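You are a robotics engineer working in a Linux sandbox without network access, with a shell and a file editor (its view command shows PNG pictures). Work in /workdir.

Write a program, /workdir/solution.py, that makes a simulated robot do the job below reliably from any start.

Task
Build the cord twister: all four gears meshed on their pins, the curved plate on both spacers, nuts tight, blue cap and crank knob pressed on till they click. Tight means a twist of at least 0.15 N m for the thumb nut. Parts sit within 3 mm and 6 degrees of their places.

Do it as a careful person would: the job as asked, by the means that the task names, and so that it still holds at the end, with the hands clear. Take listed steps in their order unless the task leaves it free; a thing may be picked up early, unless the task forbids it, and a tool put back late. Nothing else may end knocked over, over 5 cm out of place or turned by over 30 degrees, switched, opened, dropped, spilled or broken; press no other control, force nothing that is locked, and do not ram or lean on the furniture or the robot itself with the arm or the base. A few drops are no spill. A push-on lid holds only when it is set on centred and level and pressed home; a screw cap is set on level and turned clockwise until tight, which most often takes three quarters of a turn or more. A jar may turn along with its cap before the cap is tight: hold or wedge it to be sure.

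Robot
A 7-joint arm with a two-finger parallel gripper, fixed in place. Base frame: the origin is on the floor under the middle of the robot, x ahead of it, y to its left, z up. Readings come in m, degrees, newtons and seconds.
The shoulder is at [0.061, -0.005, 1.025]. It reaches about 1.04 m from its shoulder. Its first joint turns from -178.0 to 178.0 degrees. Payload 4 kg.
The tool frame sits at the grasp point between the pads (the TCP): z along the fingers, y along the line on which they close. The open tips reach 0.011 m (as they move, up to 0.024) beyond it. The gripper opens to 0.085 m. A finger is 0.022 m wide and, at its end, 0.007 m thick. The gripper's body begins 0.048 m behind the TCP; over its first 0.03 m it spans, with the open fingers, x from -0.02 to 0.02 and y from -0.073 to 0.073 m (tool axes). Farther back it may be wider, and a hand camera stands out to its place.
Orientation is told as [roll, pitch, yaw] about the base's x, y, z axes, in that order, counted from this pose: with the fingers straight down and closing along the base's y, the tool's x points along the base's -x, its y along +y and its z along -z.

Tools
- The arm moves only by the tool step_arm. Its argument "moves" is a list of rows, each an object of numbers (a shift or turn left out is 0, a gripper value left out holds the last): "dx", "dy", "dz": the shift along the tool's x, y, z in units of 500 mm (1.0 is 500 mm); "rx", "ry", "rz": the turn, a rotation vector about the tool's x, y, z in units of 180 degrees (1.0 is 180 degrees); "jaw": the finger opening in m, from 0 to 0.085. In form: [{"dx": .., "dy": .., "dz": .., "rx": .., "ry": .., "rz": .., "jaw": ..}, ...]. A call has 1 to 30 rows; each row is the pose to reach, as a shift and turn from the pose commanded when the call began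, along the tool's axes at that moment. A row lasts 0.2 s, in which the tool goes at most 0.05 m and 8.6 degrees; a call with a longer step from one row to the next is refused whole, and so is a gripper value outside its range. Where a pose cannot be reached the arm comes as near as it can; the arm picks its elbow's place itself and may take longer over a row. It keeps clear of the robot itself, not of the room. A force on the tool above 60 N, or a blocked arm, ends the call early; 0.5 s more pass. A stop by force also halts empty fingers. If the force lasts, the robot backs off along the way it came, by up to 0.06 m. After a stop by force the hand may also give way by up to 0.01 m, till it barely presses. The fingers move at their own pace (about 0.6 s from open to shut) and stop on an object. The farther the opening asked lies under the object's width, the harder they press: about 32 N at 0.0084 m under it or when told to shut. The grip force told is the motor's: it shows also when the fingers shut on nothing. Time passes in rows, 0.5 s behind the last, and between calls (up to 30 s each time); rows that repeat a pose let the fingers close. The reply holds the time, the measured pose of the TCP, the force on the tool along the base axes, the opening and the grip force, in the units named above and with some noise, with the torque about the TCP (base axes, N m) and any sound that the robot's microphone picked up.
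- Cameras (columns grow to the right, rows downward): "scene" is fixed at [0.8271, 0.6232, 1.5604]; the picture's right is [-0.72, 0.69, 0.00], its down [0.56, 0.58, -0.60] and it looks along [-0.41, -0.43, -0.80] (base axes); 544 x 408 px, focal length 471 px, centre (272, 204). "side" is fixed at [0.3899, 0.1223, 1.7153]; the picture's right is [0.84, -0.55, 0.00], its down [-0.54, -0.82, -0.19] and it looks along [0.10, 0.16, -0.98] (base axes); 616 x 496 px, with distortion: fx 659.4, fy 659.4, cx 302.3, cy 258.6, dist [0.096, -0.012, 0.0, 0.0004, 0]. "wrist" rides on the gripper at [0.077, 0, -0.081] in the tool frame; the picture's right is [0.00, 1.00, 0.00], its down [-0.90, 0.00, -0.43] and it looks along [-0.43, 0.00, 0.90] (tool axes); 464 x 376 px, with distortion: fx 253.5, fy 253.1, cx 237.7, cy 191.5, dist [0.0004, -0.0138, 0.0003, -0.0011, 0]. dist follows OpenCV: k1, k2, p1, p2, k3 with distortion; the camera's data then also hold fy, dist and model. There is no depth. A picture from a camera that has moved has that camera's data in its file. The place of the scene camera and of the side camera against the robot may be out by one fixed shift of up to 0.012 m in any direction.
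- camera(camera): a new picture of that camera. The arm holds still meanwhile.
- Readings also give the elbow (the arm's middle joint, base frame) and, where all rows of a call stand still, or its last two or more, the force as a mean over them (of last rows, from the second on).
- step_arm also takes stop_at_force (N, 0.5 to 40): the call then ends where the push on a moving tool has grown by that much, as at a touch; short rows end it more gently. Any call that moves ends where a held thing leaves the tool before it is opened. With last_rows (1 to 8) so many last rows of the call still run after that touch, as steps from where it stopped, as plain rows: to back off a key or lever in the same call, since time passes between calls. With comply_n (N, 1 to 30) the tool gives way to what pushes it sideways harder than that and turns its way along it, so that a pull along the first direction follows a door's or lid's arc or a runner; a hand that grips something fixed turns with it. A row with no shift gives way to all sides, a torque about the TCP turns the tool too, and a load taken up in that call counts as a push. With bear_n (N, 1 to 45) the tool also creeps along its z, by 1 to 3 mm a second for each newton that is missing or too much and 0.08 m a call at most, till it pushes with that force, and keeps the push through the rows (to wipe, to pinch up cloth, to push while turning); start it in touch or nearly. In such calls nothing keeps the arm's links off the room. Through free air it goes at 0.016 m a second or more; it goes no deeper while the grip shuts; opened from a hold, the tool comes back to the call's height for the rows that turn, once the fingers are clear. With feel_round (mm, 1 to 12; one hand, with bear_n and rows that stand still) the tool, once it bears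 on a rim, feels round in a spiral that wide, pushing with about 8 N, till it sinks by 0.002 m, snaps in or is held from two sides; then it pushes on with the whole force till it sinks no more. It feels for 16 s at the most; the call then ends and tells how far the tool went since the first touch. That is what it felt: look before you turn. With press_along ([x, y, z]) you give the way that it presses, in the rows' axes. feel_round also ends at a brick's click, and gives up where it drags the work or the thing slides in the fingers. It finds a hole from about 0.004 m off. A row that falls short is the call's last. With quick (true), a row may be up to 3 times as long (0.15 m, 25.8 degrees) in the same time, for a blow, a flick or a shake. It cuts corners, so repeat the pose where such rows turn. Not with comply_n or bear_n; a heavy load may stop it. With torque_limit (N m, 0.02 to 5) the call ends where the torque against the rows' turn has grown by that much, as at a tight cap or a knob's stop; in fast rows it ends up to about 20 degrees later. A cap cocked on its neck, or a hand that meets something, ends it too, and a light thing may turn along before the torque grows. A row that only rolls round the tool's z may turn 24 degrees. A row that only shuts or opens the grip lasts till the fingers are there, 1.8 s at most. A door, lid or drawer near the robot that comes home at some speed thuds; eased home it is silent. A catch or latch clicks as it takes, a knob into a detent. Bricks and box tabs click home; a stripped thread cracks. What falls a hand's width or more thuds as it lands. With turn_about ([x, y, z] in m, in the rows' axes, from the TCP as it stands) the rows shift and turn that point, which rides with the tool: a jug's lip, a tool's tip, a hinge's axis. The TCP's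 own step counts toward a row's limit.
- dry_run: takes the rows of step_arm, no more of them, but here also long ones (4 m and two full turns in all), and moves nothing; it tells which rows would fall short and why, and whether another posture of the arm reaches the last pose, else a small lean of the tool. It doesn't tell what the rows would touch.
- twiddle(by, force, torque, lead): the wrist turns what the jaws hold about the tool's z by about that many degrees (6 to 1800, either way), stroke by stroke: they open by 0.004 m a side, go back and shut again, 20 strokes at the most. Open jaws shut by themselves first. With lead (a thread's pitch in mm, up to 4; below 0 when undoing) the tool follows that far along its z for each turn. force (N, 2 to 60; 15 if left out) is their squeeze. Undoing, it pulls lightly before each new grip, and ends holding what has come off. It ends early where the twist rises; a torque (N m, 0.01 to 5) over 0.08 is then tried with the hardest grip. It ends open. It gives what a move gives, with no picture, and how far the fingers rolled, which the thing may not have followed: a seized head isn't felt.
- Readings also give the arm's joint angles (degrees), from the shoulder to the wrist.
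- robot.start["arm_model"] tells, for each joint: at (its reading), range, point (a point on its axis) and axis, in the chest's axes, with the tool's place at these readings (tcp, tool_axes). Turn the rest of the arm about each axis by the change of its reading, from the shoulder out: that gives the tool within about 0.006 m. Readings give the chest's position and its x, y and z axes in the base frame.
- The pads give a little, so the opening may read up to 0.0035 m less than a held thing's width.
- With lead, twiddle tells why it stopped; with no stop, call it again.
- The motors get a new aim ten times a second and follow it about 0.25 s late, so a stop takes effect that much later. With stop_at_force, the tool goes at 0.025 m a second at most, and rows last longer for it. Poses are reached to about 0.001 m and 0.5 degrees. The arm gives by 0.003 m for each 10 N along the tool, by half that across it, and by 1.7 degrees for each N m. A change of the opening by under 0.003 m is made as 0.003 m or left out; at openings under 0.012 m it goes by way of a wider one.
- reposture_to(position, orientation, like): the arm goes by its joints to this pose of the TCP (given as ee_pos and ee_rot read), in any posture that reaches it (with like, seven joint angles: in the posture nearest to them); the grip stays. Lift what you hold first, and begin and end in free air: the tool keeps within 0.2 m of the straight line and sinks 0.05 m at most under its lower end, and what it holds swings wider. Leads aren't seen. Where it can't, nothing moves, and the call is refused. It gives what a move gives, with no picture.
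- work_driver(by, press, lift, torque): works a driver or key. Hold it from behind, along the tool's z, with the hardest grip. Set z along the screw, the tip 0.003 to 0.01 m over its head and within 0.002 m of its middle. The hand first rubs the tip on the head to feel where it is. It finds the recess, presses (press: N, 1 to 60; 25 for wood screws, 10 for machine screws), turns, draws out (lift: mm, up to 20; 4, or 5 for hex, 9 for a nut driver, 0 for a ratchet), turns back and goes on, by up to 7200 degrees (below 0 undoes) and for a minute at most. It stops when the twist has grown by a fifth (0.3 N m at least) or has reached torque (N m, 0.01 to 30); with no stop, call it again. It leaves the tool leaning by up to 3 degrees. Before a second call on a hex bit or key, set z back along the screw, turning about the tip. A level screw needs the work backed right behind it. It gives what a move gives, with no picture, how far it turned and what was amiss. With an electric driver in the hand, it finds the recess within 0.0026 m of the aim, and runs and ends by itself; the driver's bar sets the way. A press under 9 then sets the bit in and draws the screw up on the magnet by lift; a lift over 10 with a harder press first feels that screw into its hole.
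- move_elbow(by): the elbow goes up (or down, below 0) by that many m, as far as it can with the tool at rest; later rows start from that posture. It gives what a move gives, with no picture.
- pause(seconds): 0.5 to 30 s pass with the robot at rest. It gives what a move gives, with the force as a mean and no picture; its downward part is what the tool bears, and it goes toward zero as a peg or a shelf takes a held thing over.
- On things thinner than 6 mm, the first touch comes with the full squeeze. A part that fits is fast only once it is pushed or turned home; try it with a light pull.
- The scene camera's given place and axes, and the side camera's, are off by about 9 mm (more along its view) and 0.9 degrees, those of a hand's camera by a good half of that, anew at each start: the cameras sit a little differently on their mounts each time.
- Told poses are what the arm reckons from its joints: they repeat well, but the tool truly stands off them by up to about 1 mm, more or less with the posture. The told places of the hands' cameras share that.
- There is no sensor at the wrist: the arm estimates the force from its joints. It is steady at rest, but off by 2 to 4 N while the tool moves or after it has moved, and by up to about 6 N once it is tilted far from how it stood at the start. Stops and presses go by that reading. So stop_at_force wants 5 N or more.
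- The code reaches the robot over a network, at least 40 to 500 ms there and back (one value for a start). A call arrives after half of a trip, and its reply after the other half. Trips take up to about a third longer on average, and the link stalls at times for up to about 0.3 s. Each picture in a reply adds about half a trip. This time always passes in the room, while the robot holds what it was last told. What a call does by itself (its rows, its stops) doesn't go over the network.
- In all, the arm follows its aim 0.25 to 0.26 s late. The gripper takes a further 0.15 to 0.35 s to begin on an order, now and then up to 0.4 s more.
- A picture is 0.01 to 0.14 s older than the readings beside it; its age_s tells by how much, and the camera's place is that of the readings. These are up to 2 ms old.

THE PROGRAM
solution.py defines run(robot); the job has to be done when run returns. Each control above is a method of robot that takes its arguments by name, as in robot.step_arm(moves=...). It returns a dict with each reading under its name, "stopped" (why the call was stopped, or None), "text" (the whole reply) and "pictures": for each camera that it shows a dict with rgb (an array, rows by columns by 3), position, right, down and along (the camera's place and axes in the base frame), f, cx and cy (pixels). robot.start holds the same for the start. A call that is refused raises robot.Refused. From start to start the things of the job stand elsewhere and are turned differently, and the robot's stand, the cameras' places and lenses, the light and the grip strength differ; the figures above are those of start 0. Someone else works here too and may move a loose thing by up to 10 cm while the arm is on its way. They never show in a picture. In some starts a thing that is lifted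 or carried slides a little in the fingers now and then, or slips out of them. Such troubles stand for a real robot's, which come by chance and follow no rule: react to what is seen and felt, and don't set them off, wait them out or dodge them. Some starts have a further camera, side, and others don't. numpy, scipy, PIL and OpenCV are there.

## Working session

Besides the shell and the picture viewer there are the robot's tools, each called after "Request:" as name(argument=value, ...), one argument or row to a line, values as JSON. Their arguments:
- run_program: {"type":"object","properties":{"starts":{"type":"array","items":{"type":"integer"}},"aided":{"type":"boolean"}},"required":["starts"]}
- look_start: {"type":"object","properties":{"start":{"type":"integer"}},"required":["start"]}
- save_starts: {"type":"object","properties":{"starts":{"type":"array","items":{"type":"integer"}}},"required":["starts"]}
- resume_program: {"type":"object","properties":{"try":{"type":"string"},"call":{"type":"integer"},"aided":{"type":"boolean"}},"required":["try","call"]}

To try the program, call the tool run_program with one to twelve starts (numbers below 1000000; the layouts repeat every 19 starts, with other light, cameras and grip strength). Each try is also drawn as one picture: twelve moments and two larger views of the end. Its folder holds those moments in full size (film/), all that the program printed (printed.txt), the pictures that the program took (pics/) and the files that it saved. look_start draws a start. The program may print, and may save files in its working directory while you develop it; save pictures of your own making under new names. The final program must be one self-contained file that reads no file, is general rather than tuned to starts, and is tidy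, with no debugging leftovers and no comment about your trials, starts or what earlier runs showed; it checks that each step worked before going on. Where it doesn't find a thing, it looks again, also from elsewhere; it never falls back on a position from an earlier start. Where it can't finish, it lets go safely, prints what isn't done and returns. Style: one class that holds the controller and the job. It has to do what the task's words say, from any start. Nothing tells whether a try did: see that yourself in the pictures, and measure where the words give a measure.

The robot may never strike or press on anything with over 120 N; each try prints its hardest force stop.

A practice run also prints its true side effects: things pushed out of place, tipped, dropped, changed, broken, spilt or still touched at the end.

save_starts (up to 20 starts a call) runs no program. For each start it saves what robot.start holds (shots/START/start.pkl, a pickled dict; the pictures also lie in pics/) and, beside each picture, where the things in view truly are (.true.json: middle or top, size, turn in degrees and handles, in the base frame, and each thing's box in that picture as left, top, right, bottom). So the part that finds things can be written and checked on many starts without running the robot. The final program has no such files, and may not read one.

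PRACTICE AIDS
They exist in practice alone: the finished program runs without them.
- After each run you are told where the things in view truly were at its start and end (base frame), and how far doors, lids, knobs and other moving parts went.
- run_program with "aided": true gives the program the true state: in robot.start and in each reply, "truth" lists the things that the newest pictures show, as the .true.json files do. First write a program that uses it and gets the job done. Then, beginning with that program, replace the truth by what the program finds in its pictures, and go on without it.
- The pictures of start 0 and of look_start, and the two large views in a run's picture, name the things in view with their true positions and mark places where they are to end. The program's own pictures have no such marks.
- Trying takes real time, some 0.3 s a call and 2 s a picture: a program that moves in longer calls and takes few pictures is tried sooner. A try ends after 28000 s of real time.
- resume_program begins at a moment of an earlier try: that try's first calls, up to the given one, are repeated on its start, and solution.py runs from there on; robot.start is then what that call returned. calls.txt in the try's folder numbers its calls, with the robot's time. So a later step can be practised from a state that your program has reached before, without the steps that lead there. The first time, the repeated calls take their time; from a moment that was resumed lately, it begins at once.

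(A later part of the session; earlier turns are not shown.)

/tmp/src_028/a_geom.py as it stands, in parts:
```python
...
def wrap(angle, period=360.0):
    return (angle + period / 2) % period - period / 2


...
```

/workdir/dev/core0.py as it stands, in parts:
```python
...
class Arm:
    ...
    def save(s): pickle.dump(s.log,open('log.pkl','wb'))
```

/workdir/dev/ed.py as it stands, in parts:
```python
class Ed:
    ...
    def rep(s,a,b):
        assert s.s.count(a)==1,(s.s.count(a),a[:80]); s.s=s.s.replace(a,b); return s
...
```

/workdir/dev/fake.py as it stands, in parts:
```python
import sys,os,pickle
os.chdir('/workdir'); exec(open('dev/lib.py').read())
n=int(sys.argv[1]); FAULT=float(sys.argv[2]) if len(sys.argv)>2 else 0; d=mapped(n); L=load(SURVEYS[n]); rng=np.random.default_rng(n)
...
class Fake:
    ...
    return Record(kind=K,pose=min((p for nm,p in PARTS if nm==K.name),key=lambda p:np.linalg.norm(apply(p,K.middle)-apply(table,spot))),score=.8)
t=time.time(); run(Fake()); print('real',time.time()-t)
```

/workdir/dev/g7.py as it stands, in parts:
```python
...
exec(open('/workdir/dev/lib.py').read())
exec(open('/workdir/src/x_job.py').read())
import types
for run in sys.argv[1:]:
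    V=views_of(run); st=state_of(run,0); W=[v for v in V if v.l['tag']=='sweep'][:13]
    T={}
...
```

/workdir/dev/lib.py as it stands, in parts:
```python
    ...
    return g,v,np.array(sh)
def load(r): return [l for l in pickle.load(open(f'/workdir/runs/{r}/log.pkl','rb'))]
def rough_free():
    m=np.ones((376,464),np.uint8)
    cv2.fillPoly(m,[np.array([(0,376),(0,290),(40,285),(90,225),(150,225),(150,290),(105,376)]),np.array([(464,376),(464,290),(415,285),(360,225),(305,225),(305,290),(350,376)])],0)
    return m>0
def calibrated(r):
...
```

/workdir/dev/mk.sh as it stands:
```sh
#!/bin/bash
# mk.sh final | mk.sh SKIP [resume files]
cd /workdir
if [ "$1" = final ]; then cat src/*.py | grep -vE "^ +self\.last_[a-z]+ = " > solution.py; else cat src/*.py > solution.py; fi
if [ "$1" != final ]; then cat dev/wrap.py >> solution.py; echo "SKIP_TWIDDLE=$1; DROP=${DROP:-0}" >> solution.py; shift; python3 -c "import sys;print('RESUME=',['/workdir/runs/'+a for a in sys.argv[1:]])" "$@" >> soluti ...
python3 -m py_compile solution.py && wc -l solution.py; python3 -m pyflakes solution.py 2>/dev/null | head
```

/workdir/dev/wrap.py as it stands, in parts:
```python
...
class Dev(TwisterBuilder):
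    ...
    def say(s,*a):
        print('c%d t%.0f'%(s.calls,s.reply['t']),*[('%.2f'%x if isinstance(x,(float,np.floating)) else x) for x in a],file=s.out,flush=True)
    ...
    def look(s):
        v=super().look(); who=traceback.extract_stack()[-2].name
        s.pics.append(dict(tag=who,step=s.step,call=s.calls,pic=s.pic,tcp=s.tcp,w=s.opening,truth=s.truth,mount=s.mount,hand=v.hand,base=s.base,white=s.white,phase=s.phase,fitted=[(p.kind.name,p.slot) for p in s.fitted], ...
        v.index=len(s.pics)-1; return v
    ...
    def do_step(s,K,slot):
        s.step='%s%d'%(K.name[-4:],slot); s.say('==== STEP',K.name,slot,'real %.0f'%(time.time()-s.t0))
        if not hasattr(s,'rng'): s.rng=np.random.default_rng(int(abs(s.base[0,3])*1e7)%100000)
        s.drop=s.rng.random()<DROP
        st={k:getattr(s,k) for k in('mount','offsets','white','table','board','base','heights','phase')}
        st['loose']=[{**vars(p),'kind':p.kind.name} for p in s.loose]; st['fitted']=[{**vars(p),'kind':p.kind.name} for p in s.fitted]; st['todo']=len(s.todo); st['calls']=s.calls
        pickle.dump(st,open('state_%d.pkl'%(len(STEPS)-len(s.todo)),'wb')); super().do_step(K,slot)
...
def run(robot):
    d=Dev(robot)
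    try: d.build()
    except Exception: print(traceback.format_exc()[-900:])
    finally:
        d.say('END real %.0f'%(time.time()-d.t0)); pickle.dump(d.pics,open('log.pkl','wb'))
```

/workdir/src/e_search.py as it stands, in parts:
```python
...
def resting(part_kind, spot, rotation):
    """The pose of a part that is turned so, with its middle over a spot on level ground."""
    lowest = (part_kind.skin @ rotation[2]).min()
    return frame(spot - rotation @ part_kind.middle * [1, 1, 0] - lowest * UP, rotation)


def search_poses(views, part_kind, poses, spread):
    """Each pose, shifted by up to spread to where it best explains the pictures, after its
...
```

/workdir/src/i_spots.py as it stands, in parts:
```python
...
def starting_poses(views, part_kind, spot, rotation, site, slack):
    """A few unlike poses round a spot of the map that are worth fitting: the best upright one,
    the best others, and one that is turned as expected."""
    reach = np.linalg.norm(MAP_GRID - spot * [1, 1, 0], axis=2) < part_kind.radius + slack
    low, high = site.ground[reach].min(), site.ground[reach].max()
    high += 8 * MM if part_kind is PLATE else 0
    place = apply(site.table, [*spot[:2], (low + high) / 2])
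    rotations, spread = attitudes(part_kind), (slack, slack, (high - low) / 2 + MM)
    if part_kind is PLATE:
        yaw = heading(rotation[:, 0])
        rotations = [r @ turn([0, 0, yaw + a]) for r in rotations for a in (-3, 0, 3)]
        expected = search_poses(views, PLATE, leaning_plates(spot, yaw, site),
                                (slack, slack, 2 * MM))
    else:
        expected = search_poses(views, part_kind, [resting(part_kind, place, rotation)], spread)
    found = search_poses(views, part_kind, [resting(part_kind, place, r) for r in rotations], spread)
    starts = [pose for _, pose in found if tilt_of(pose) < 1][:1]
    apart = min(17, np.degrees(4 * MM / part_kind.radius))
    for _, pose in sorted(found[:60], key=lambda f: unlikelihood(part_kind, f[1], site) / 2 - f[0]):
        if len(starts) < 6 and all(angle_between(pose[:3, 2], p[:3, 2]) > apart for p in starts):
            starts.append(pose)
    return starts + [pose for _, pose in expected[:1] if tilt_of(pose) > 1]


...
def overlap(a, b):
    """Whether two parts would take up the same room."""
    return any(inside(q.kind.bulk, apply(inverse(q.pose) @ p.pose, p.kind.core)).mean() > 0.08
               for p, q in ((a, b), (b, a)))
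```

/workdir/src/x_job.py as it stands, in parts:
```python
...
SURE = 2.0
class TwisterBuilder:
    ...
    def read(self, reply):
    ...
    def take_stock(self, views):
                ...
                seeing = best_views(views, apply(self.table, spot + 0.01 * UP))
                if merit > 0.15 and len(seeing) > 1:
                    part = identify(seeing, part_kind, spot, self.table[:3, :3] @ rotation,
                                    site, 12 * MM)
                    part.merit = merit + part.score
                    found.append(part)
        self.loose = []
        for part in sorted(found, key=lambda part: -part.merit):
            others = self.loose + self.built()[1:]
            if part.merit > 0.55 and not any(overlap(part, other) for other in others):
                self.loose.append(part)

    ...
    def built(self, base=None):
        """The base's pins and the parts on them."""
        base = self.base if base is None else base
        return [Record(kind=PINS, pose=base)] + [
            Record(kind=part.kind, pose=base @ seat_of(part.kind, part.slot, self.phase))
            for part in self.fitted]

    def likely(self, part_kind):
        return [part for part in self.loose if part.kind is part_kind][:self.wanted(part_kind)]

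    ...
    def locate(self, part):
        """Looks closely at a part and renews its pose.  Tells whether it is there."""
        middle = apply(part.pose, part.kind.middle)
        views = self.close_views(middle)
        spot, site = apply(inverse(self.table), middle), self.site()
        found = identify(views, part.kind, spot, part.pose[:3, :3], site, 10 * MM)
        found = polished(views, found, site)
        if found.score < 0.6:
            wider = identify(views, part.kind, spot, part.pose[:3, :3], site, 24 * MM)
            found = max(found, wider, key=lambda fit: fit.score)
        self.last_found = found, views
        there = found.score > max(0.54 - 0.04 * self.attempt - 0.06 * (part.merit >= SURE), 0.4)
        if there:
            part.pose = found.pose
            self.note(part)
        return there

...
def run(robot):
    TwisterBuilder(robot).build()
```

```bash
cd /workdir; export OMP_NUM_THREADS=1; cat > /tmp/e.py <<'E'
exec(open('/workdir/dev/ed.py').read())
with Ed('src/x_job.py') as e:
    e.rep('''        there = found.score > max(0.54 - 0.04 * self.attempt - 0.06 * (part.merit >= SURE), 0.4)
''','''        least = max(0.54 - 0.04 * self.attempt - 0.06 * (part.merit >= SURE), 0.42)
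        there = found.score > least and not any(overlap(found, other) for other in self.built()[1:])
''')
E
python3 /tmp/e.py; sed -i 's/^    V=views_of(run); st=state_of(run,0)/    V=W=None; V=views_of(run); st=state_of(run,0)/' dev/g7.py; for r in runs/02[568]_*; do [ -f $r/log.pkl ] && echo "$(( ${r##*start} % 19 )) ${r#runs/}"; done | sort -n | awk '{c[$1]++; if (c[$1]<=1) print $2}' > /tmp/runs; wc -l /tmp/runs; awk 'NR%2' /tmp/runs | xargs python3 dev/g7.py > /tmp/o1 2>&1 & awk '(NR+1)%2' /tmp/runs | xargs python3 dev/g7.py > /tmp/o2 2>&1; wait; cat /tmp/o1 /tmp/o2
```

```text
17 /tmp/runs
025_start304 29s 
026_start230 30s 
028_start327 30s 
028_start329 31s 
025_start313 29s 
025_start315 29s 
025_start317 28s 
025_start301 29s 
026_start322 27s 
026_start324 29s 
028_start326 29s 
028_start328 30s 
025_start312 31s 
025_start314 29s 
025_start316 30s 
025_start318 29s 
026_start321 30s 
```

```bash
cd /workdir; export OMP_NUM_THREADS=1; df -h /workdir | tail -1; cat > /tmp/e.py <<'E'
exec(open('/workdir/dev/ed.py').read())
with Ed('src/x_job.py') as e:
    e.rep('''        there = found.score > least and not any(overlap(found, other) for other in self.built()[1:])
''','''        there = found.score > least and not self.is_fitted(found)
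''')
    e.rep('''            others = self.loose + self.built()[1:]
            if part.merit > 0.55 and not any(overlap(part, other) for other in others):
''','''            taken = self.is_fitted(part) or any(overlap(part, other) for other in self.loose)
            if part.merit > 0.55 and not taken:
''')
    e.rep('''    def likely(self''','''    def is_fitted(self, part):
        """Whether a find is just one of the parts that are on their pins already."""
        return any(other.kind is part.kind and overlap(part, other) for other in self.built())

    def likely(self''')
with Ed('dev/wrap.py') as e:
    e.rep("s.pics.append(dict(tag=who,step=s.step,call=s.calls,pic=s.pic,","os.makedirs('rgb',exist_ok=True); fn='rgb/%d.npy'%len(s.pics); np.save(fn,s.pic['rgb'])\n        s.pics.append(dict(tag=who,step=s.step,call=s.calls,pic={**s.pic,'rgb':fn},")
    e.rep("d.say('END real %.0f'%(time.time()-d.t0))","import resource; d.say('END real %.0f rss %d'%(time.time()-d.t0,resource.getrusage(0).ru_maxrss//1024))")
    e.rep("        s.drop=s.rng.random()<DROP\n","        s.drop=s.rng.random()<DROP; pickle.dump(s.pics,open('log.pkl','wb'))\n")
with Ed('dev/lib.py') as e:
    e.rep("def load(r): return [l for l in pickle.load(open(f'/workdir/runs/{r}/log.pkl','rb'))]","""def load(r):
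    L=pickle.load(open(f'/workdir/runs/{r}/log.pkl','rb'))
    for l in L:
        if 'pic' in l and isinstance(l['pic']['rgb'],str): l['pic']['rgb']=np.load(f'/workdir/runs/{r}/'+l['pic']['rgb'])
    return L""")
with Ed('dev/fake.py') as e:
    e.rep("t=time.time(); run(Fake())","polished=lambda v,p,s:p\nt=time.time(); run(Fake())")
E
python3 /tmp/e.py; awk 'length>100{print FILENAME": "FNR}' src/*.py; dev/mk.sh 0; (python3 dev/fake.py 3 > /tmp/o1 2>&1 & python3 dev/fake.py 8 0.02 > /tmp/o2 2>&1; wait); tail -3 /tmp/o1; tail -12 /tmp/o2; tail -1 /tmp/f_start3/log.txt; rm -rf /tmp/f_start*/rgb
```

```text
/dev/vda        252G   17G   65G  21% /
src/i_spots.py: 138
2464 solution.py
The cord twister is built.
real 16.591524839401245
white hook gear: the hand was stopped on its way
white hook gear: the hand was stopped on its way
black spacer: the hand was stopped on its way
curved plate: the hand was stopped on its way
thumb nut: the hand was stopped on its way
blue hub cap: the hand was stopped on its way
blue hub cap: the hand was stopped on its way
crank knob: the hand was stopped on its way
crank knob: the hand was stopped on its way
The cord twister is built.
real 21.830977201461792
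c470 t518 END real 17 rss 314
```

```bash
cd /workdir; cat > /tmp/e.py <<'E'
exec(open('/workdir/dev/ed.py').read())
with Ed('src/i_spots.py') as e:
    e.rep("""    found = search_poses(views, part_kind, [resting(part_kind, place, r) for r in rotations], spread)
""","""    poses = [resting(part_kind, place, r) for r in rotations]
    found = search_poses(views, part_kind, poses, spread)
""")
E
python3 /tmp/e.py; DROP=0.45 dev/mk.sh 1; cp -r src /tmp/src_029
```

```text
2465 solution.py
```

Request:
run_program(
  starts=[340,341,342,343,344,345,346,347,348,349,350,351],
  aided=true,
)

```text
start 340: the program ran to its end; ended at 1348 s after 724 calls; force stops 0; side effects: none; picture: runs/029_start340/film.png
truly, at the start (base frame, m): twister base middle [0.582, 0.166, 0.788], turned -177.0 degrees; big red gear middle [0.615, 0.285, 0.773], turned 90.0 degrees; white hook gear middle [0.659, 0.052, 0.782], turned 138.0 degrees; white hook gear middle [0.571, 0.056, 0.782], turned -30.0 degrees; white hook gear middle [0.461, 0.026, 0.777], turned 54.0 degrees; black spacer middle [0.495, 0.339, 0.766], turned -170.0 degrees; black spacer middle [0.555, 0.429, 0.757], turned -109.0 degrees; curved keeper plate middle [0.613, -0.06, 0.77], turned -180.0 degrees; thumb nut middle [0.49, 0.264, 0.766], turned -122.0 degrees; thumb nut middle [0.696, -0.157, 0.757], turned -44.0 degrees; blue hub cap middle [0.684, 0.38, 0.766], turned 17.0 degrees; crank knob middle [0.582, 0.388, 0.767], turned 98.0 degrees; folded calico middle [0.774, -0.33, 0.755], its own corners [[0.711, -0.238, 0.753], [0.709, -0.418, 0.754], [0.715, -0.42, 0.759], [0.714, -0.24, 0.759]], 54% lying open; grey felt board middle [0.581, 0.14, 0.76], turned -90.0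 degrees; canvas storage bin middle [0.621, -0.572, 0.865], turned -90.0 degrees
truly, at the end (base frame, m): twister base middle [0.582, 0.166, 0.788], turned -177.0 degrees; big red gear middle [0.581, 0.179, 0.796], turned 94.0 degrees; white hook gear middle [0.584, 0.126, 0.805], turned -5.0 degrees; white hook gear middle [0.547, 0.14, 0.805], turned -42.0 degrees; white hook gear middle [0.783, 0.133, 0.76], turned -7.0 degrees; black spacer middle [0.495, 0.339, 0.766], turned -170.0 degrees; black spacer middle [0.555, 0.429, 0.757], turned -109.0 degrees; curved keeper plate middle [0.613, -0.06, 0.77], turned -180.0 degrees; thumb nut middle [0.49, 0.265, 0.766], turned -122.0 degrees; thumb nut middle [0.696, -0.157, 0.757], turned -44.0 degrees; blue hub cap middle [0.684, 0.38, 0.766], turned 17.0 degrees; crank knob middle [0.582, 0.388, 0.767], turned 98.0 degrees; winder crank middle [0.776, 0.12, 0.837], turned to 0.0 degrees (shut 0.0, open 360.0); counter key middle [0.75, 0.232, 0.807], slid to -0.0 (shut 0.0, open 0.005); number wheel middle [0.746, 0.254, 0.777], turned to -0.0 degrees (shut 0.0, open 360.0); row counter middle [0.75, 0.25, 0.775], turned -90.0 degrees
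truly, parts that move: winder crank turns from 0 (shut) to 360 (open) degrees: 0 at the start, 0 to 0 on the way, 0 at the end; counter key slides from 0 (shut) to 5 (open) mm: -0 at the start, -0 to -0 on the way, -0 at the end; number wheel turns from 0 (shut) to 360 (open) degrees: -0 at the start, -0 to -0 on the way, -0 at the end; yellow weft row slides from 0 (shut) to 90 (open) mm: 60 at the start, 60 to 60 on the way, 60 at the end; winder spindle turns from 0 (shut) to 360 (open) degrees: 0 at the start, 0 to 0 on the way, 0 at the end; kitchen scale tare button slides from 0 (shut) to 2 (open) mm: -0 at the start, -0 to -0 on the way, -0 at the end
white hook gear: test drop of the white hook gear
white hook gear: test drop of the white hook gear
white hook gear: test drop of the white hook gear
white hook gear: no white hook gear was found that can be taken
white hook gear: no white hook gear was found that can be taken
white hook gear: no white hook gear was found that can be taken
white hook gear: no white hook gear was found that can be taken
white hook gear: no white hook gear was found that can be taken
white hook gear: no white hook gear was found that can be taken
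white hook gear: no white hook gear was found that can be taken
white hook gear: no white hook gear was found that can be taken
Not done, as the white hook gear couldn't be fitted. Still to be fitted: white hook gear, black spacer, black spacer, curved plate, thumb nut, thumb nut, blue hub cap, crank knob.

start 341: the program ran to its end; ended at 1141 s after 731 calls; force stops 0; side effects: none; picture: runs/029_start341/film.png
truly, at the start (base frame, m): twister base middle [0.528, 0.312, 0.788], turned -44.0 degrees; big red gear middle [0.451, 0.485, 0.773], turned -41.0 degrees; white hook gear middle [0.657, 0.346, 0.778], turned 142.0 degrees; white hook gear middle [0.46, 0.233, 0.782], turned 67.0 degrees; white hook gear middle [0.52, 0.146, 0.778], turned 154.0 degrees; black spacer middle [0.351, 0.373, 0.766], turned -43.0 degrees; black spacer middle [0.267, 0.452, 0.757], turned -15.0 degrees; curved keeper plate middle [0.688, 0.189, 0.77], turned -134.0 degrees; thumb nut middle [0.617, 0.381, 0.762], turned -45.0 degrees; thumb nut middle [0.424, 0.282, 0.766], turned -75.0 degrees; blue hub cap middle [0.298, 0.548, 0.757], turned -33.0 degrees; crank knob middle [0.43, 0.659, 0.759], turned -99.0 degrees
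truly, at the end (base frame, m): twister base middle [0.53, 0.313, 0.788], turned -44.0 degrees; big red gear middle [0.522, 0.304, 0.796], turned -121.0 degrees; white hook gear middle [0.557, 0.342, 0.805], turned -110.0 degrees; white hook gear middle [0.521, 0.356, 0.805], turned 78.0 degrees; white hook gear middle [0.573, 0.305, 0.805], turned -156.0 degrees; black spacer middle [0.559, 0.265, 0.788], turned 30.0 degrees; black spacer middle [0.481, 0.339, 0.788], turned 111.0 degrees; curved keeper plate middle [0.539, 0.323, 0.797], turned -44.0 degrees; thumb nut middle [0.48, 0.339, 0.814], turned 19.0 degrees; thumb nut middle [0.558, 0.265, 0.814], turned 120.0 degrees; blue hub cap middle [0.521, 0.304, 0.818], turned -127.0 degrees; crank knob middle [0.509, 0.283, 0.813], turned 95.0 degrees; grey felt board middle [0.524, 0.308, 0.76], turned -44.0 degrees; winder crank middle [0.676, 0.421, 0.837], turned to 0.0 degrees (shut 0.0, open 360.0); counter key middle [0.578, 0.482, 0.807], slid to -0.0 (shut 0.0, open 0.005); number wheel middle [0.56, 0.495, 0.777], turned to -0.4 degrees (shut 0.0, open 360.0)
truly, parts that move: counter key slides from 0 (shut) to 5 (open) mm: -0 at the start, -0 to -0 on the way, -0 at the end; number wheel turns from 0 (shut) to 360 (open) degrees: -0 at the start, -0.4 to -0 on the way, -0.4 at the end; winder crank turns from 0 (shut) to 360 (open) degrees: 0 at the start, 0 to 0 on the way, 0 at the end; yellow weft row slides from 0 (shut) to 90 (open) mm: 60 at the start, 60 to 60 on the way, 60 at the end; winder spindle turns from 0 (shut) to 360 (open) degrees: 0 at the start, 0 to 0 on the way, 0 at the end; kitchen scale tare button slides from 0 (shut) to 2 (open) mm: -0 at the start, -0 to -0 on the way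, -0 at the end
big red gear: test drop of the big red gear
big red gear: the big red gear slipped out of the fingers
curved plate: test drop of the curved plate
thumb nut: test drop of the thumb nut
crank knob: test drop of the crank knob
The cord twister is built.

start 342: the program ran to its end; ended at 2081 s after 1440 calls; force stops 0; side effects: none; picture: runs/029_start342/film.png
truly, at the start (base frame, m): twister base middle [0.525, 0.383, 0.788], turned -45.0 degrees; big red gear middle [0.442, 0.601, 0.773], turned -62.0 degrees; white hook gear middle [0.614, 0.304, 0.782], turned 165.0 degrees; white hook gear middle [0.738, 0.176, 0.773], turned -89.0 degrees; white hook gear middle [0.472, 0.259, 0.778], turned -40.0 degrees; black spacer middle [0.66, 0.4, 0.757], turned -173.0 degrees; black spacer middle [0.416, 0.482, 0.766], turned 80.0 degrees; curved keeper plate middle [0.682, 0.258, 0.77], turned -135.0 degrees; thumb nut middle [0.351, 0.382, 0.758], turned -17.0 degrees; thumb nut middle [0.56, 0.204, 0.766], turned -58.0 degrees; blue hub cap middle [0.295, 0.455, 0.766], turned -131.0 degrees; crank knob middle [0.528, 0.539, 0.758], turned 61.0 degrees; grey felt board middle [0.52, 0.379, 0.76], turned -45.0 degrees
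truly, at the end (base frame, m): twister base middle [0.525, 0.384, 0.788], turned -45.0 degrees; big red gear middle [0.516, 0.375, 0.796], turned -84.0 degrees; white hook gear middle [0.571, 0.415, 0.788], turned -169.0 degrees; white hook gear middle [0.568, 0.375, 0.805], turned -110.0 degrees; white hook gear middle [0.351, 0.494, 0.782], turned -50.0 degrees; black spacer middle [0.66, 0.4, 0.757], turned -173.0 degrees; black spacer middle [0.416, 0.482, 0.766], turned 80.0 degrees; curved keeper plate middle [0.682, 0.258, 0.77], turned -135.0 degrees; thumb nut middle [0.351, 0.382, 0.758], turned -17.0 degrees; thumb nut middle [0.56, 0.204, 0.766], turned -58.0 degrees; blue hub cap middle [0.295, 0.456, 0.766], turned -131.0 degrees; crank knob middle [0.528, 0.539, 0.758], turned 61.0 degrees; counter key middle [0.578, 0.553, 0.807], slid to -0.0 (shut 0.0, open 0.005); number wheel middle [0.56, 0.566, 0.777], turned to -0.0 degrees (shut 0.0, open 360.0); grey felt board middle [0.52, 0.379, 0.76], turned -45.0 degrees; row counter middle [0.565, 0.566, 0.775], turned -45.0 degrees
truly, parts that move: counter key slides from 0 (shut) to 5 (open) mm: -0 at the start, -0 to -0 on the way, -0 at the end; number wheel turns from 0 (shut) to 360 (open) degrees: -0 at the start, -0 to -0 on the way, -0 at the end; winder crank turns from 0 (shut) to 360 (open) degrees: 0 at the start, 0 to 0 on the way, 0 at the end; yellow weft row slides from 0 (shut) to 90 (open) mm: 60 at the start, 60 to 60 on the way, 60 at the end; winder spindle turns from 0 (shut) to 360 (open) degrees: 0 at the start, 0 to 0 on the way, 0 at the end; kitchen scale tare button slides from 0 (shut) to 2 (open) mm: -0 at the start, -0 to -0 on the way, -0 at the end
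white hook gear: test drop of the white hook gear
white hook gear: the white hook gear couldn't be set upright
white hook gear: the white hook gear couldn't be set upright
white hook gear: the white hook gear couldn't be set upright
white hook gear: the white hook gear couldn't be set upright
white hook gear: the white hook gear couldn't be set upright
white hook gear: the white hook gear couldn't be set upright
white hook gear: the white hook gear isn't where it was
white hook gear: the white hook gear couldn't be set upright
Not done, as the white hook gear couldn't be fitted. Still to be fitted: white hook gear, white hook gear, black spacer, black spacer, curved plate, thumb nut, thumb nut, blue hub cap, crank knob.

start 343: the program ran to its end; ended at 1737 s after 1047 calls; force stops 0; side effects: none; picture: runs/029_start343/film.png
truly, at the start (base frame, m): twister base middle [0.525, 0.383, 0.788], turned -45.0 degrees; big red gear middle [0.409, 0.491, 0.773], turned 16.0 degrees; white hook gear middle [0.461, 0.29, 0.782], turned -55.0 degrees; white hook gear middle [0.572, 0.202, 0.782], turned -33.0 degrees; white hook gear middle [0.748, 0.169, 0.773], turned -139.0 degrees; black spacer middle [0.246, 0.506, 0.757], turned 12.0 degrees; black spacer middle [0.377, 0.651, 0.757], turned -154.0 degrees; curved keeper plate middle [0.682, 0.258, 0.77], turned -135.0 degrees; thumb nut middle [0.642, 0.129, 0.762], turned 46.0 degrees; thumb nut middle [0.595, 0.462, 0.761], turned -30.0 degrees; blue hub cap middle [0.351, 0.437, 0.766], turned 71.0 degrees; crank knob middle [0.433, 0.35, 0.767], turned 63.0 degrees; grey felt board middle [0.52, 0.379, 0.76], turned -45.0 degrees
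truly, at the end (base frame, m): twister base middle [0.525, 0.384, 0.788], turned -45.0 degrees; big red gear middle [0.516, 0.375, 0.796], turned -105.0 degrees; white hook gear middle [0.516, 0.427, 0.805], turned -72.0 degrees; white hook gear middle [0.553, 0.412, 0.805], turned 170.0 degrees; white hook gear middle [0.569, 0.375, 0.805], turned -55.0 degrees; black spacer middle [0.553, 0.335, 0.788], turned 38.0 degrees; black spacer middle [0.477, 0.411, 0.788], turned 168.0 degrees; curved keeper plate middle [0.535, 0.393, 0.797], turned -45.0 degrees; thumb nut middle [0.552, 0.335, 0.814], turned 148.0 degrees; thumb nut middle [0.477, 0.412, 0.814], turned -166.0 degrees; blue hub cap middle [0.516, 0.375, 0.818], turned 101.0 degrees; crank knob middle [0.51, 0.352, 0.813], turned -87.0 degrees; grey felt board middle [0.52, 0.379, 0.76], turned -45.0 degrees; winder crank middle [0.676, 0.492, 0.837], turned to 0.0 degrees (shut 0.0, open 360.0); counter key middle [0.578, 0.553, 0.807], slid to -0.0 (shut 0.0, open 0.005); number wheel middle [0.56, 0.566, 0.777], turned to -0.0 degrees (shut 0.0, open 360.0)
truly, parts that move: counter key slides from 0 (shut) to 5 (open) mm: -0 at the start, -0 to -0 on the way, -0 at the end; number wheel turns from 0 (shut) to 360 (open) degrees: -0 at the start, -0 to -0 on the way, -0 at the end; winder crank turns from 0 (shut) to 360 (open) degrees: 0 at the start, 0 to 0 on the way, 0 at the end; yellow weft row slides from 0 (shut) to 90 (open) mm: 60 at the start, 60 to 60 on the way, 60 at the end; winder spindle turns from 0 (shut) to 360 (open) degrees: 0 at the start, 0 to 0 on the way, 0 at the end; kitchen scale tare button slides from 0 (shut) to 2 (open) mm: -0 at the start, -0 to -0 on the way, -0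 at the end
big red gear: test drop of the big red gear
white hook gear: test drop of the white hook gear
white hook gear: test drop of the white hook gear
black spacer: test drop of the black spacer
black spacer: test drop of the black spacer
blue hub cap: the fingers missed the blue hub cap
blue hub cap: test drop of the blue hub cap
crank knob: the crank knob slipped out of the fingers
crank knob: the crank knob didn't find its place
The cord twister is built.

start 344: the program ran to its end; ended at 1775 s after 1265 calls; force stops 0; side effects: none; picture: runs/029_start344/film.png
truly, at the start (base frame, m): twister base middle [0.525, 0.383, 0.788], turned -45.0 degrees; big red gear middle [0.272, 0.564, 0.764], turned 40.0 degrees; white hook gear middle [0.675, 0.363, 0.782], turned 138.0 degrees; white hook gear middle [0.331, 0.419, 0.782], turned -133.0 degrees; white hook gear middle [0.61, 0.459, 0.778], turned 162.0 degrees; black spacer middle [0.382, 0.659, 0.757], turned 25.0 degrees; black spacer middle [0.34, 0.628, 0.757], turned -172.0 degrees; curved keeper plate middle [0.682, 0.258, 0.77], turned -135.0 degrees; thumb nut middle [0.755, 0.19, 0.757], turned 75.0 degrees; thumb nut middle [0.655, 0.149, 0.761], turned -8.0 degrees; blue hub cap middle [0.421, 0.538, 0.766], turned 159.0 degrees; crank knob middle [0.546, 0.494, 0.765], turned 47.0 degrees
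truly, at the end (base frame, m): twister base middle [0.524, 0.384, 0.788], turned -44.0 degrees; big red gear middle [0.515, 0.376, 0.796], turned -125.0 degrees; white hook gear middle [0.567, 0.376, 0.805], turned -146.0 degrees; white hook gear middle [0.515, 0.428, 0.805], turned -61.0 degrees; white hook gear middle [0.552, 0.413, 0.805], turned 114.0 degrees; black spacer middle [0.475, 0.411, 0.788], turned 59.0 degrees; black spacer middle [0.551, 0.336, 0.788], turned -74.0 degrees; curved keeper plate middle [0.534, 0.394, 0.797], turned -44.0 degrees; thumb nut middle [0.552, 0.336, 0.814], turned -67.0 degrees; thumb nut middle [0.475, 0.411, 0.814], turned 141.0 degrees; blue hub cap middle [0.553, 0.221, 0.766], turned -18.0 degrees; crank knob middle [0.547, 0.493, 0.766], turned 46.0 degrees; grey felt board middle [0.52, 0.379, 0.76], turned -45.0 degrees; winder crank middle [0.676, 0.492, 0.837], turned to 0.0 degrees (shut 0.0, open 360.0); counter key middle [0.578, 0.553, 0.807], slid to -0.0 (shut 0.0, open 0.005); number wheel middle [0.56, 0.566, 0.777], turned to -0.0 degrees (shut 0.0, open 360.0)
truly, parts that move: counter key slides from 0 (shut) to 5 (open) mm: -0 at the start, -0 to -0 on the way, -0 at the end; number wheel turns from 0 (shut) to 360 (open) degrees: -0 at the start, -0 to -0 on the way, -0 at the end; winder crank turns from 0 (shut) to 360 (open) degrees: 0 at the start, 0 to 0 on the way, 0 at the end; yellow weft row slides from 0 (shut) to 90 (open) mm: 60 at the start, 60 to 60 on the way, 60 at the end; winder spindle turns from 0 (shut) to 360 (open) degrees: 0 at the start, 0 to 0 on the way, 0 at the end; kitchen scale tare button slides from 0 (shut) to 2 (open) mm: -0 at the start, -0 to -0 on the way, -0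 at the end
big red gear: test drop of the big red gear
white hook gear: test drop of the white hook gear
curved plate: test drop of the curved plate
thumb nut: test drop of the thumb nut
blue hub cap: test drop of the blue hub cap
blue hub cap: the blue hub cap didn't find its place
blue hub cap: the blue hub cap didn't find its place
blue hub cap: the blue hub cap didn't find its place
blue hub cap: the blue hub cap didn't find its place
blue hub cap: the blue hub cap didn't find its place
blue hub cap: the blue hub cap didn't find its place
blue hub cap: the blue hub cap didn't find its place
blue hub cap: the blue hub cap didn't find its place
Not done, as the blue hub cap couldn't be fitted. Still to be fitted: blue hub cap, crank knob.

start 345: the program ran to its end; ended at 1135 s after 793 calls; force stops 0; side effects: none; picture: runs/029_start345/film.png
truly, at the start (base frame, m): twister base middle [0.601, 0.303, 0.788], turned -44.0 degrees; big red gear middle [0.482, 0.562, 0.77], turned -162.0 degrees; white hook gear middle [0.504, 0.245, 0.782], turned -73.0 degrees; white hook gear middle [0.685, 0.21, 0.782], turned -44.0 degrees; white hook gear middle [0.593, 0.172, 0.782], turned 98.0 degrees; black spacer middle [0.712, 0.322, 0.766], turned 162.0 degrees; black spacer middle [0.438, 0.464, 0.766], turned -49.0 degrees; curved keeper plate middle [0.76, 0.179, 0.77], turned -134.0 degrees; thumb nut middle [0.672, 0.362, 0.766], turned -120.0 degrees; thumb nut middle [0.667, 0.093, 0.766], turned -31.0 degrees; blue hub cap middle [0.617, 0.411, 0.766], turned -166.0 degrees; crank knob middle [0.372, 0.488, 0.758], turned -67.0 degrees; grey felt board middle [0.596, 0.298, 0.76], turned -44.0 degrees; counter key middle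 [0.649, 0.482, 0.807], slid to -0.0 (shut 0.0, open 0.005); number wheel middle [0.631, 0.495, 0.777], turned to -0.0 degrees (shut 0.0, open 360.0); row counter middle [0.636, 0.495, 0.775], turned -45.0 degrees
truly, at the end (base frame, m): twister base middle [0.602, 0.302, 0.788], turned -44.0 degrees; big red gear middle [0.594, 0.293, 0.796], turned -146.0 degrees; white hook gear middle [0.594, 0.345, 0.805], turned 25.0 degrees; white hook gear middle [0.646, 0.293, 0.805], turned 6.0 degrees; white hook gear middle [0.631, 0.33, 0.805], turned -20.0 degrees; black spacer middle [0.631, 0.253, 0.788], turned -67.0 degrees; black spacer middle [0.554, 0.329, 0.788], turned 47.0 degrees; curved keeper plate middle [0.612, 0.311, 0.797], turned -45.0 degrees; thumb nut middle [0.554, 0.329, 0.814], turned -14.0 degrees; thumb nut middle [0.631, 0.253, 0.814], turned 15.0 degrees; blue hub cap middle [0.594, 0.293, 0.818], turned -120.0 degrees; crank knob middle [0.574, 0.28, 0.813], turned -107.0 degrees; grey felt board middle [0.597, 0.297, 0.76], turned -44.0 degrees; winder crank middle [0.747, 0.421, 0.837], turned to 0.0 degrees (shut 0.0, open 360.0); counter key middle [0.649, 0.482, 0.807], slid to -0.0 (shut 0.0, open 0.005); number wheel middle [0.631, 0.495, 0.777], turned to -0.0 degrees (shut 0.0, open 360.0)
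truly, parts that move: counter key slides from 0 (shut) to 5 (open) mm: -0 at the start, -0 to -0 on the way, -0 at the end; number wheel turns from 0 (shut) to 360 (open) degrees: -0 at the start, -0 to -0 on the way, -0 at the end; winder crank turns from 0 (shut) to 360 (open) degrees: 0 at the start, 0 to 0 on the way, 0 at the end; winder spindle turns from 0 (shut) to 360 (open) degrees: 0 at the start, 0 to 0 on the way, 0 at the end; kitchen scale tare button slides from 0 (shut) to 2 (open) mm: -0 at the start, -0 to -0 on the way, -0 at the end; yellow weft row slides from 0 (shut) to 90 (open) mm: 60 at the start, 60 to 60 on the way, 60 at the end
white hook gear: test drop of the white hook gear
white hook gear: test drop of the white hook gear
black spacer: test drop of the black spacer
black spacer: test drop of the black spacer
blue hub cap: test drop of the blue hub cap
The cord twister is built.

start 346: the program ran to its end; ended at 973 s after 683 calls; force stops 0; side effects: none; picture: runs/029_start346/film.png
truly, at the start (base frame, m): twister base middle [0.525, 0.383, 0.788], turned -45.0 degrees; big red gear middle [0.292, 0.588, 0.764], turned -43.0 degrees; white hook gear middle [0.698, 0.123, 0.773], turned -21.0 degrees; white hook gear middle [0.551, 0.174, 0.777], turned 163.0 degrees; white hook gear middle [0.667, 0.374, 0.782], turned -129.0 degrees; black spacer middle [0.432, 0.353, 0.766], turned 96.0 degrees; black spacer middle [0.447, 0.598, 0.766], turned 51.0 degrees; curved keeper plate middle [0.682, 0.258, 0.77], turned -135.0 degrees; thumb nut middle [0.559, 0.253, 0.766], turned -52.0 degrees; thumb nut middle [0.625, 0.163, 0.766], turned -45.0 degrees; blue hub cap middle [0.36, 0.483,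 0.766], turned 172.0 degrees; crank knob middle [0.37, 0.654, 0.759], turned 29.0 degrees; grey felt board middle [0.52, 0.379, 0.76], turned -45.0 degrees
truly, at the end (base frame, m): twister base middle [0.525, 0.383, 0.788], turned -45.0 degrees; big red gear middle [0.517, 0.374, 0.796], turned -146.0 degrees; white hook gear middle [0.517, 0.426, 0.805], turned 96.0 degrees; white hook gear middle [0.553, 0.411, 0.805], turned 88.0 degrees; white hook gear middle [0.568, 0.375, 0.805], turned -29.0 degrees; black spacer middle [0.476, 0.41, 0.788], turned -169.0 degrees; black spacer middle [0.553, 0.334, 0.788], turned 144.0 degrees; curved keeper plate middle [0.535, 0.392, 0.797], turned -45.0 degrees; thumb nut middle [0.477, 0.41, 0.814], turned -120.0 degrees; thumb nut middle [0.553, 0.334, 0.814], turned -66.0 degrees; blue hub cap middle [0.517, 0.374, 0.818], turned 119.0 degrees; crank knob middle [0.497, 0.361, 0.813], turned -150.0 degrees; grey felt board middle [0.52, 0.378, 0.76], turned -45.0 degrees; winder crank middle [0.676, 0.492, 0.837], turned to 0.0 degrees (shut 0.0, open 360.0); counter key middle [0.578, 0.553, 0.807], slid to -0.0 (shut 0.0, open 0.005); number wheel middle [0.56, 0.566, 0.777], turned to -0.0 degrees (shut 0.0, open 360.0)
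truly, parts that move: counter key slides from 0 (shut) to 5 (open) mm: -0 at the start, -0 to -0 on the way, -0 at the end; number wheel turns from 0 (shut) to 360 (open) degrees: -0 at the start, -0 to -0 on the way, -0 at the end; winder crank turns from 0 (shut) to 360 (open) degrees: 0 at the start, 0 to 0 on the way, 0 at the end; yellow weft row slides from 0 (shut) to 90 (open) mm: 60 at the start, 60 to 60 on the way, 60 at the end; winder spindle turns from 0 (shut) to 360 (open) degrees: 0 at the start, 0 to 0 on the way, 0 at the end; kitchen scale tare button slides from 0 (shut) to 2 (open) mm: -0 at the start, -0 to -0 on the way, -0 at the end
white hook gear: test drop of the white hook gear
black spacer: test drop of the black spacer
blue hub cap: test drop of the blue hub cap
crank knob: test drop of the crank knob
The cord twister is built.

start 347: the program ran to its end; ended at 2075 s after 1117 calls; force stops 0; side effects: none; picture: runs/029_start347/film.png
truly, at the start (base frame, m): twister base middle [0.312, 0.525, 0.788], turned -45.0 degrees; big red gear middle [0.214, 0.729, 0.773], turned -110.0 degrees; white hook gear middle [0.382, 0.613, 0.778], turned -58.0 degrees; white hook gear middle [0.421, 0.554, 0.782], turned -157.0 degrees; white hook gear middle [0.279, 0.424, 0.782], turned -141.0 degrees; black spacer middle [0.156, 0.627, 0.766], turned 133.0 degrees; black spacer middle [0.095, 0.612, 0.766], turned -81.0 degrees; curved keeper plate middle [0.47, 0.4, 0.77], turned -135.0 degrees; thumb nut middle [0.412, 0.264, 0.761], turned 26.0 degrees; thumb nut middle [0.598, 0.395, 0.757], turned -122.0 degrees; blue hub cap middle [0.162, 0.493, 0.759], turned 117.0 degrees; crank knob middle [0.067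, 0.653, 0.762], turned 18.0 degrees
truly, at the end (base frame, m): twister base middle [0.311, 0.523, 0.788], turned -45.0 degrees; big red gear middle [0.303, 0.514, 0.796], turned -160.0 degrees; white hook gear middle [0.38, 0.565, 0.778], turned 24.0 degrees; white hook gear middle [0.425, 0.573, 0.764], turned 135.0 degrees; white hook gear middle [0.304, 0.567, 0.805], turned -121.0 degrees; black spacer middle [0.263, 0.55, 0.788], turned 148.0 degrees; black spacer middle [0.339, 0.475, 0.788], turned 124.0 degrees; curved keeper plate middle [0.321, 0.533, 0.797], turned -45.0 degrees; thumb nut middle [0.263, 0.55, 0.814], turned 74.0 degrees; thumb nut middle [0.339, 0.475, 0.814], turned 46.0 degrees; blue hub cap middle [0.303, 0.514, 0.818], turned 130.0 degrees; crank knob middle [0.28, 0.506, 0.813], turned -36.0 degrees; grey felt board middle [0.307, 0.519, 0.76], turned -45.0 degrees; winder crank middle [0.464, 0.634, 0.837], turned to 0.0 degrees (shut 0.0, open 360.0); counter key middle [0.366, 0.695, 0.807], slid to -0.0 (shut 0.0, open 0.005); number wheel middle [0.347, 0.707, 0.777], turned to -0.0 degrees (shut 0.0, open 360.0)
truly, parts that move: winder crank turns from 0 (shut) to 360 (open) degrees: 0 at the start, 0 to 0 on the way, 0 at the end; counter key slides from 0 (shut) to 5 (open) mm: -0 at the start, -0 to -0 on the way, -0 at the end; number wheel turns from 0 (shut) to 360 (open) degrees: -0 at the start, -0 to -0 on the way, -0 at the end; yellow weft row slides from 0 (shut) to 90 (open) mm: 60 at the start, 60 to 60 on the way, 60 at the end; winder spindle turns from 0 (shut) to 360 (open) degrees: 0 at the start, 0 to 0 on the way, 0 at the end; kitchen scale tare button slides from 0 (shut) to 2 (open) mm: -0 at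 the start, -0 to -0 on the way, -0 at the end
white hook gear: test drop of the white hook gear
black spacer: test drop of the black spacer
curved plate: test drop of the curved plate
curved plate: the base isn't where it was
curved plate: the curved plate didn't go down
curved plate: the curved plate didn't go down
curved plate: the curved plate didn't go down
thumb nut: test drop of the thumb nut
thumb nut: test drop of the thumb nut
The cord twister is built.

start 348: the program ran to its end; ended at 1315 s after 614 calls; force stops 0; side effects: tw hook3 on the floor; picture: runs/029_start348/film.png
truly, at the start (base frame, m): twister base middle [0.56, 0.348, 0.788], turned -45.0 degrees; big red gear middle [0.477, 0.47, 0.773], turned 135.0 degrees; white hook gear middle [0.834, 0.193, 0.773], turned 51.0 degrees; white hook gear middle [0.766, 0.141, 0.773], turned 175.0 degrees; white hook gear middle [0.54, 0.231, 0.782], turned 61.0 degrees; black spacer middle [0.416, 0.424, 0.766], turned 64.0 degrees; black spacer middle [0.344, 0.427, 0.766], turned -1.0 degrees; curved keeper plate middle [0.718, 0.223, 0.77], turned -135.0 degrees; thumb nut middle [0.401, 0.366, 0.766], turned 123.0 degrees; thumb nut middle [0.696, 0.072, 0.757], turned -160.0 degrees; blue hub cap middle [0.6, 0.466, 0.759], turned -42.0 degrees; crank knob middle [0.355, 0.563, 0.758], turned -152.0 degrees; grey felt board middle [0.555, 0.343, 0.76], turned -45.0 degrees; counter key middle [0.614, 0.518, 0.807], slid to -0.0 (shut 0.0, open 0.005)
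truly, at the end (base frame, m): twister base middle [0.56, 0.348, 0.788], turned -45.0 degrees; big red gear middle [0.552, 0.34, 0.796], turned -177.0 degrees; white hook gear middle [0.588, 0.376, 0.805], turned 19.0 degrees; white hook gear middle [0.603, 0.34, 0.805], turned 47.0 degrees; white hook gear middle [0.679, -0.112, 0.028], turned 117.0 degrees; black spacer middle [0.416, 0.424, 0.766], turned 64.0 degrees; black spacer middle [0.344, 0.427, 0.766], turned -1.0 degrees; curved keeper plate middle [0.718, 0.223, 0.77], turned -135.0 degrees; thumb nut middle [0.401, 0.366, 0.766], turned 123.0 degrees; thumb nut middle [0.696, 0.072, 0.757], turned -160.0 degrees; blue hub cap middle [0.604, 0.469, 0.759], turned -38.0 degrees; crank knob middle [0.355, 0.563, 0.758], turned -152.0 degrees; grey felt board middle [0.555, 0.343, 0.76], turned -45.0 degrees; counter key middle [0.614, 0.518, 0.807], slid to -0.0 (shut 0.0, open 0.005); number wheel middle [0.595, 0.53, 0.777], turned to -0.0 degrees (shut 0.0, open 360.0); row counter middle [0.601, 0.53, 0.775], turned -45.0 degrees
truly, parts that move: counter key slides from 0 (shut) to 5 (open) mm: -0 at the start, -0 to -0 on the way, -0 at the end; number wheel turns from 0 (shut) to 360 (open) degrees: -0 at the start, -0 to -0 on the way, -0 at the end; winder crank turns from 0 (shut) to 360 (open) degrees: 0 at the start, 0 to 0 on the way, 0 at the end; yellow weft row slides from 0 (shut) to 90 (open) mm: 60 at the start, 60 to 60 on the way, 60 at the end; winder spindle turns from 0 (shut) to 360 (open) degrees: 0 at the start, 0 to 0 on the way, 0 at the end; kitchen scale tare button slides from 0 (shut) to 2 (open) mm: -0 at the start, -0 to -0 on the way, -0 at the end
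big red gear: test drop of the big red gear
white hook gear: test drop of the white hook gear
white hook gear: test drop of the white hook gear
white hook gear: no white hook gear was found that can be taken
white hook gear: no white hook gear was found that can be taken
white hook gear: no white hook gear was found that can be taken
white hook gear: no white hook gear was found that can be taken
white hook gear: no white hook gear was found that can be taken
white hook gear: no white hook gear was found that can be taken
white hook gear: no white hook gear was found that can be taken
white hook gear: no white hook gear was found that can be taken
Not done, as the white hook gear couldn't be fitted. Still to be fitted: white hook gear, black spacer, black spacer, curved plate, thumb nut, thumb nut, blue hub cap, crank knob.

start 349: the program ran to its end; ended at 1659 s after 1008 calls; force stops 0; side effects: none; picture: runs/029_start349/film.png
truly, at the start (base frame, m): twister base middle [0.505, 0.321, 0.787], turned -134.0 degrees; big red gear middle [0.408, 0.458, 0.773], turned 63.0 degrees; white hook gear middle [0.689, 0.301, 0.782], turned -45.0 degrees; white hook gear middle [0.589, 0.203, 0.782], turned -4.0 degrees; white hook gear middle [0.748, 0.112, 0.773], turned 88.0 degrees; black spacer middle [0.616, 0.444, 0.757], turned -24.0 degrees; black spacer middle [0.387, 0.364, 0.766], turned 65.0 degrees; curved keeper plate middle [0.718, 0.223, 0.77], turned -135.0 degrees; thumb nut middle [0.689, 0.07, 0.757], turned 89.0 degrees; thumb nut middle [0.64, 0.388, 0.766], turned 58.0 degrees; blue hub cap middle [0.407, 0.606, 0.757], turned 98.0 degrees; crank knob middle [0.28, 0.463, 0.759], turned 178.0 degrees
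truly, at the end (base frame, m): twister base middle [0.505, 0.32, 0.787], turned -134.0 degrees; big red gear middle [0.496, 0.328, 0.795], turned 137.0 degrees; white hook gear middle [0.533, 0.293, 0.804], turned 154.0 degrees; white hook gear middle [0.548, 0.33, 0.805], turned -54.0 degrees; white hook gear middle [0.497, 0.277, 0.803], turned -178.0 degrees; black spacer middle [0.457, 0.291, 0.786], turned 111.0 degrees; black spacer middle [0.531, 0.37, 0.788], turned -129.0 degrees; curved keeper plate middle [0.514, 0.311, 0.796], turned -134.0 degrees; thumb nut middle [0.456, 0.291, 0.812], turned -43.0 degrees; thumb nut middle [0.531, 0.369, 0.814], turned -59.0 degrees; blue hub cap middle [0.496, 0.328, 0.817], turned 134.0 degrees; crank knob middle [0.478, 0.345, 0.812], turned -107.0 degrees; grey felt board middle [0.555, 0.343, 0.76], turned -45.0 degrees; counter key middle [0.614, 0.518, 0.807], slid to -0.0 (shut 0.0, open 0.005); number wheel middle [0.595, 0.531, 0.777], turned to -0.0 degrees (shut 0.0, open 360.0); row counter middle [0.601, 0.531, 0.775], turned -45.0 degrees
truly, parts that move: counter key slides from 0 (shut) to 5 (open) mm: -0 at the start, -0 to -0 on the way, -0 at the end; number wheel turns from 0 (shut) to 360 (open) degrees: -0 at the start, -0 to -0 on the way, -0 at the end; winder crank turns from 0 (shut) to 360 (open) degrees: 0 at the start, 0 to 1.4 on the way, 1.4 at the end; yellow weft row slides from 0 (shut) to 90 (open) mm: 60 at the start, 60 to 60 on the way, 60 at the end; winder spindle turns from 0 (shut) to 360 (open) degrees: 0 at the start, 0 to 6.9 on the way, 6.9 at the end; kitchen scale tare button slides from 0 (shut) to 2 (open) mm: -0 at the start, -0 to -0 on the way, -0 at the end
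big red gear: test drop of the big red gear
white hook gear: the white hook gear isn't where it was
white hook gear: test drop of the white hook gear
black spacer: test drop of the black spacer
black spacer: test drop of the black spacer
thumb nut: test drop of the thumb nut
thumb nut: test drop of the thumb nut
crank knob: test drop of the crank knob
crank knob: no crank knob was found that can be taken
crank knob: no crank knob was found that can be taken
The cord twister is built.

start 350: the program ran to its end; ended at 1603 s after 1084 calls; force stops 0; side effects: none; picture: runs/029_start350/film.png
truly, at the start (base frame, m): twister base middle [0.489, 0.419, 0.788], turned -45.0 degrees; big red gear middle [0.247, 0.607, 0.764], turned 92.0 degrees; white hook gear middle [0.368, 0.505, 0.782], turned 149.0 degrees; white hook gear middle [0.763, 0.257, 0.773], turned 61.0 degrees; white hook gear middle [0.547, 0.236, 0.782], turned 35.0 degrees; black spacer middle [0.389, 0.395, 0.766], turned 159.0 degrees; black spacer middle [0.601, 0.466, 0.757], turned 20.0 degrees; curved keeper plate middle [0.647, 0.293, 0.77], turned -135.0 degrees; thumb nut middle [0.611, 0.175, 0.761], turned -94.0 degrees; thumb nut middle [0.334, 0.419, 0.766], turned 18.0 degrees; blue hub cap middle [0.443, 0.331, 0.766], turned -59.0 degrees; crank knob middle [0.458, 0.607, 0.758], turned 61.0 degrees
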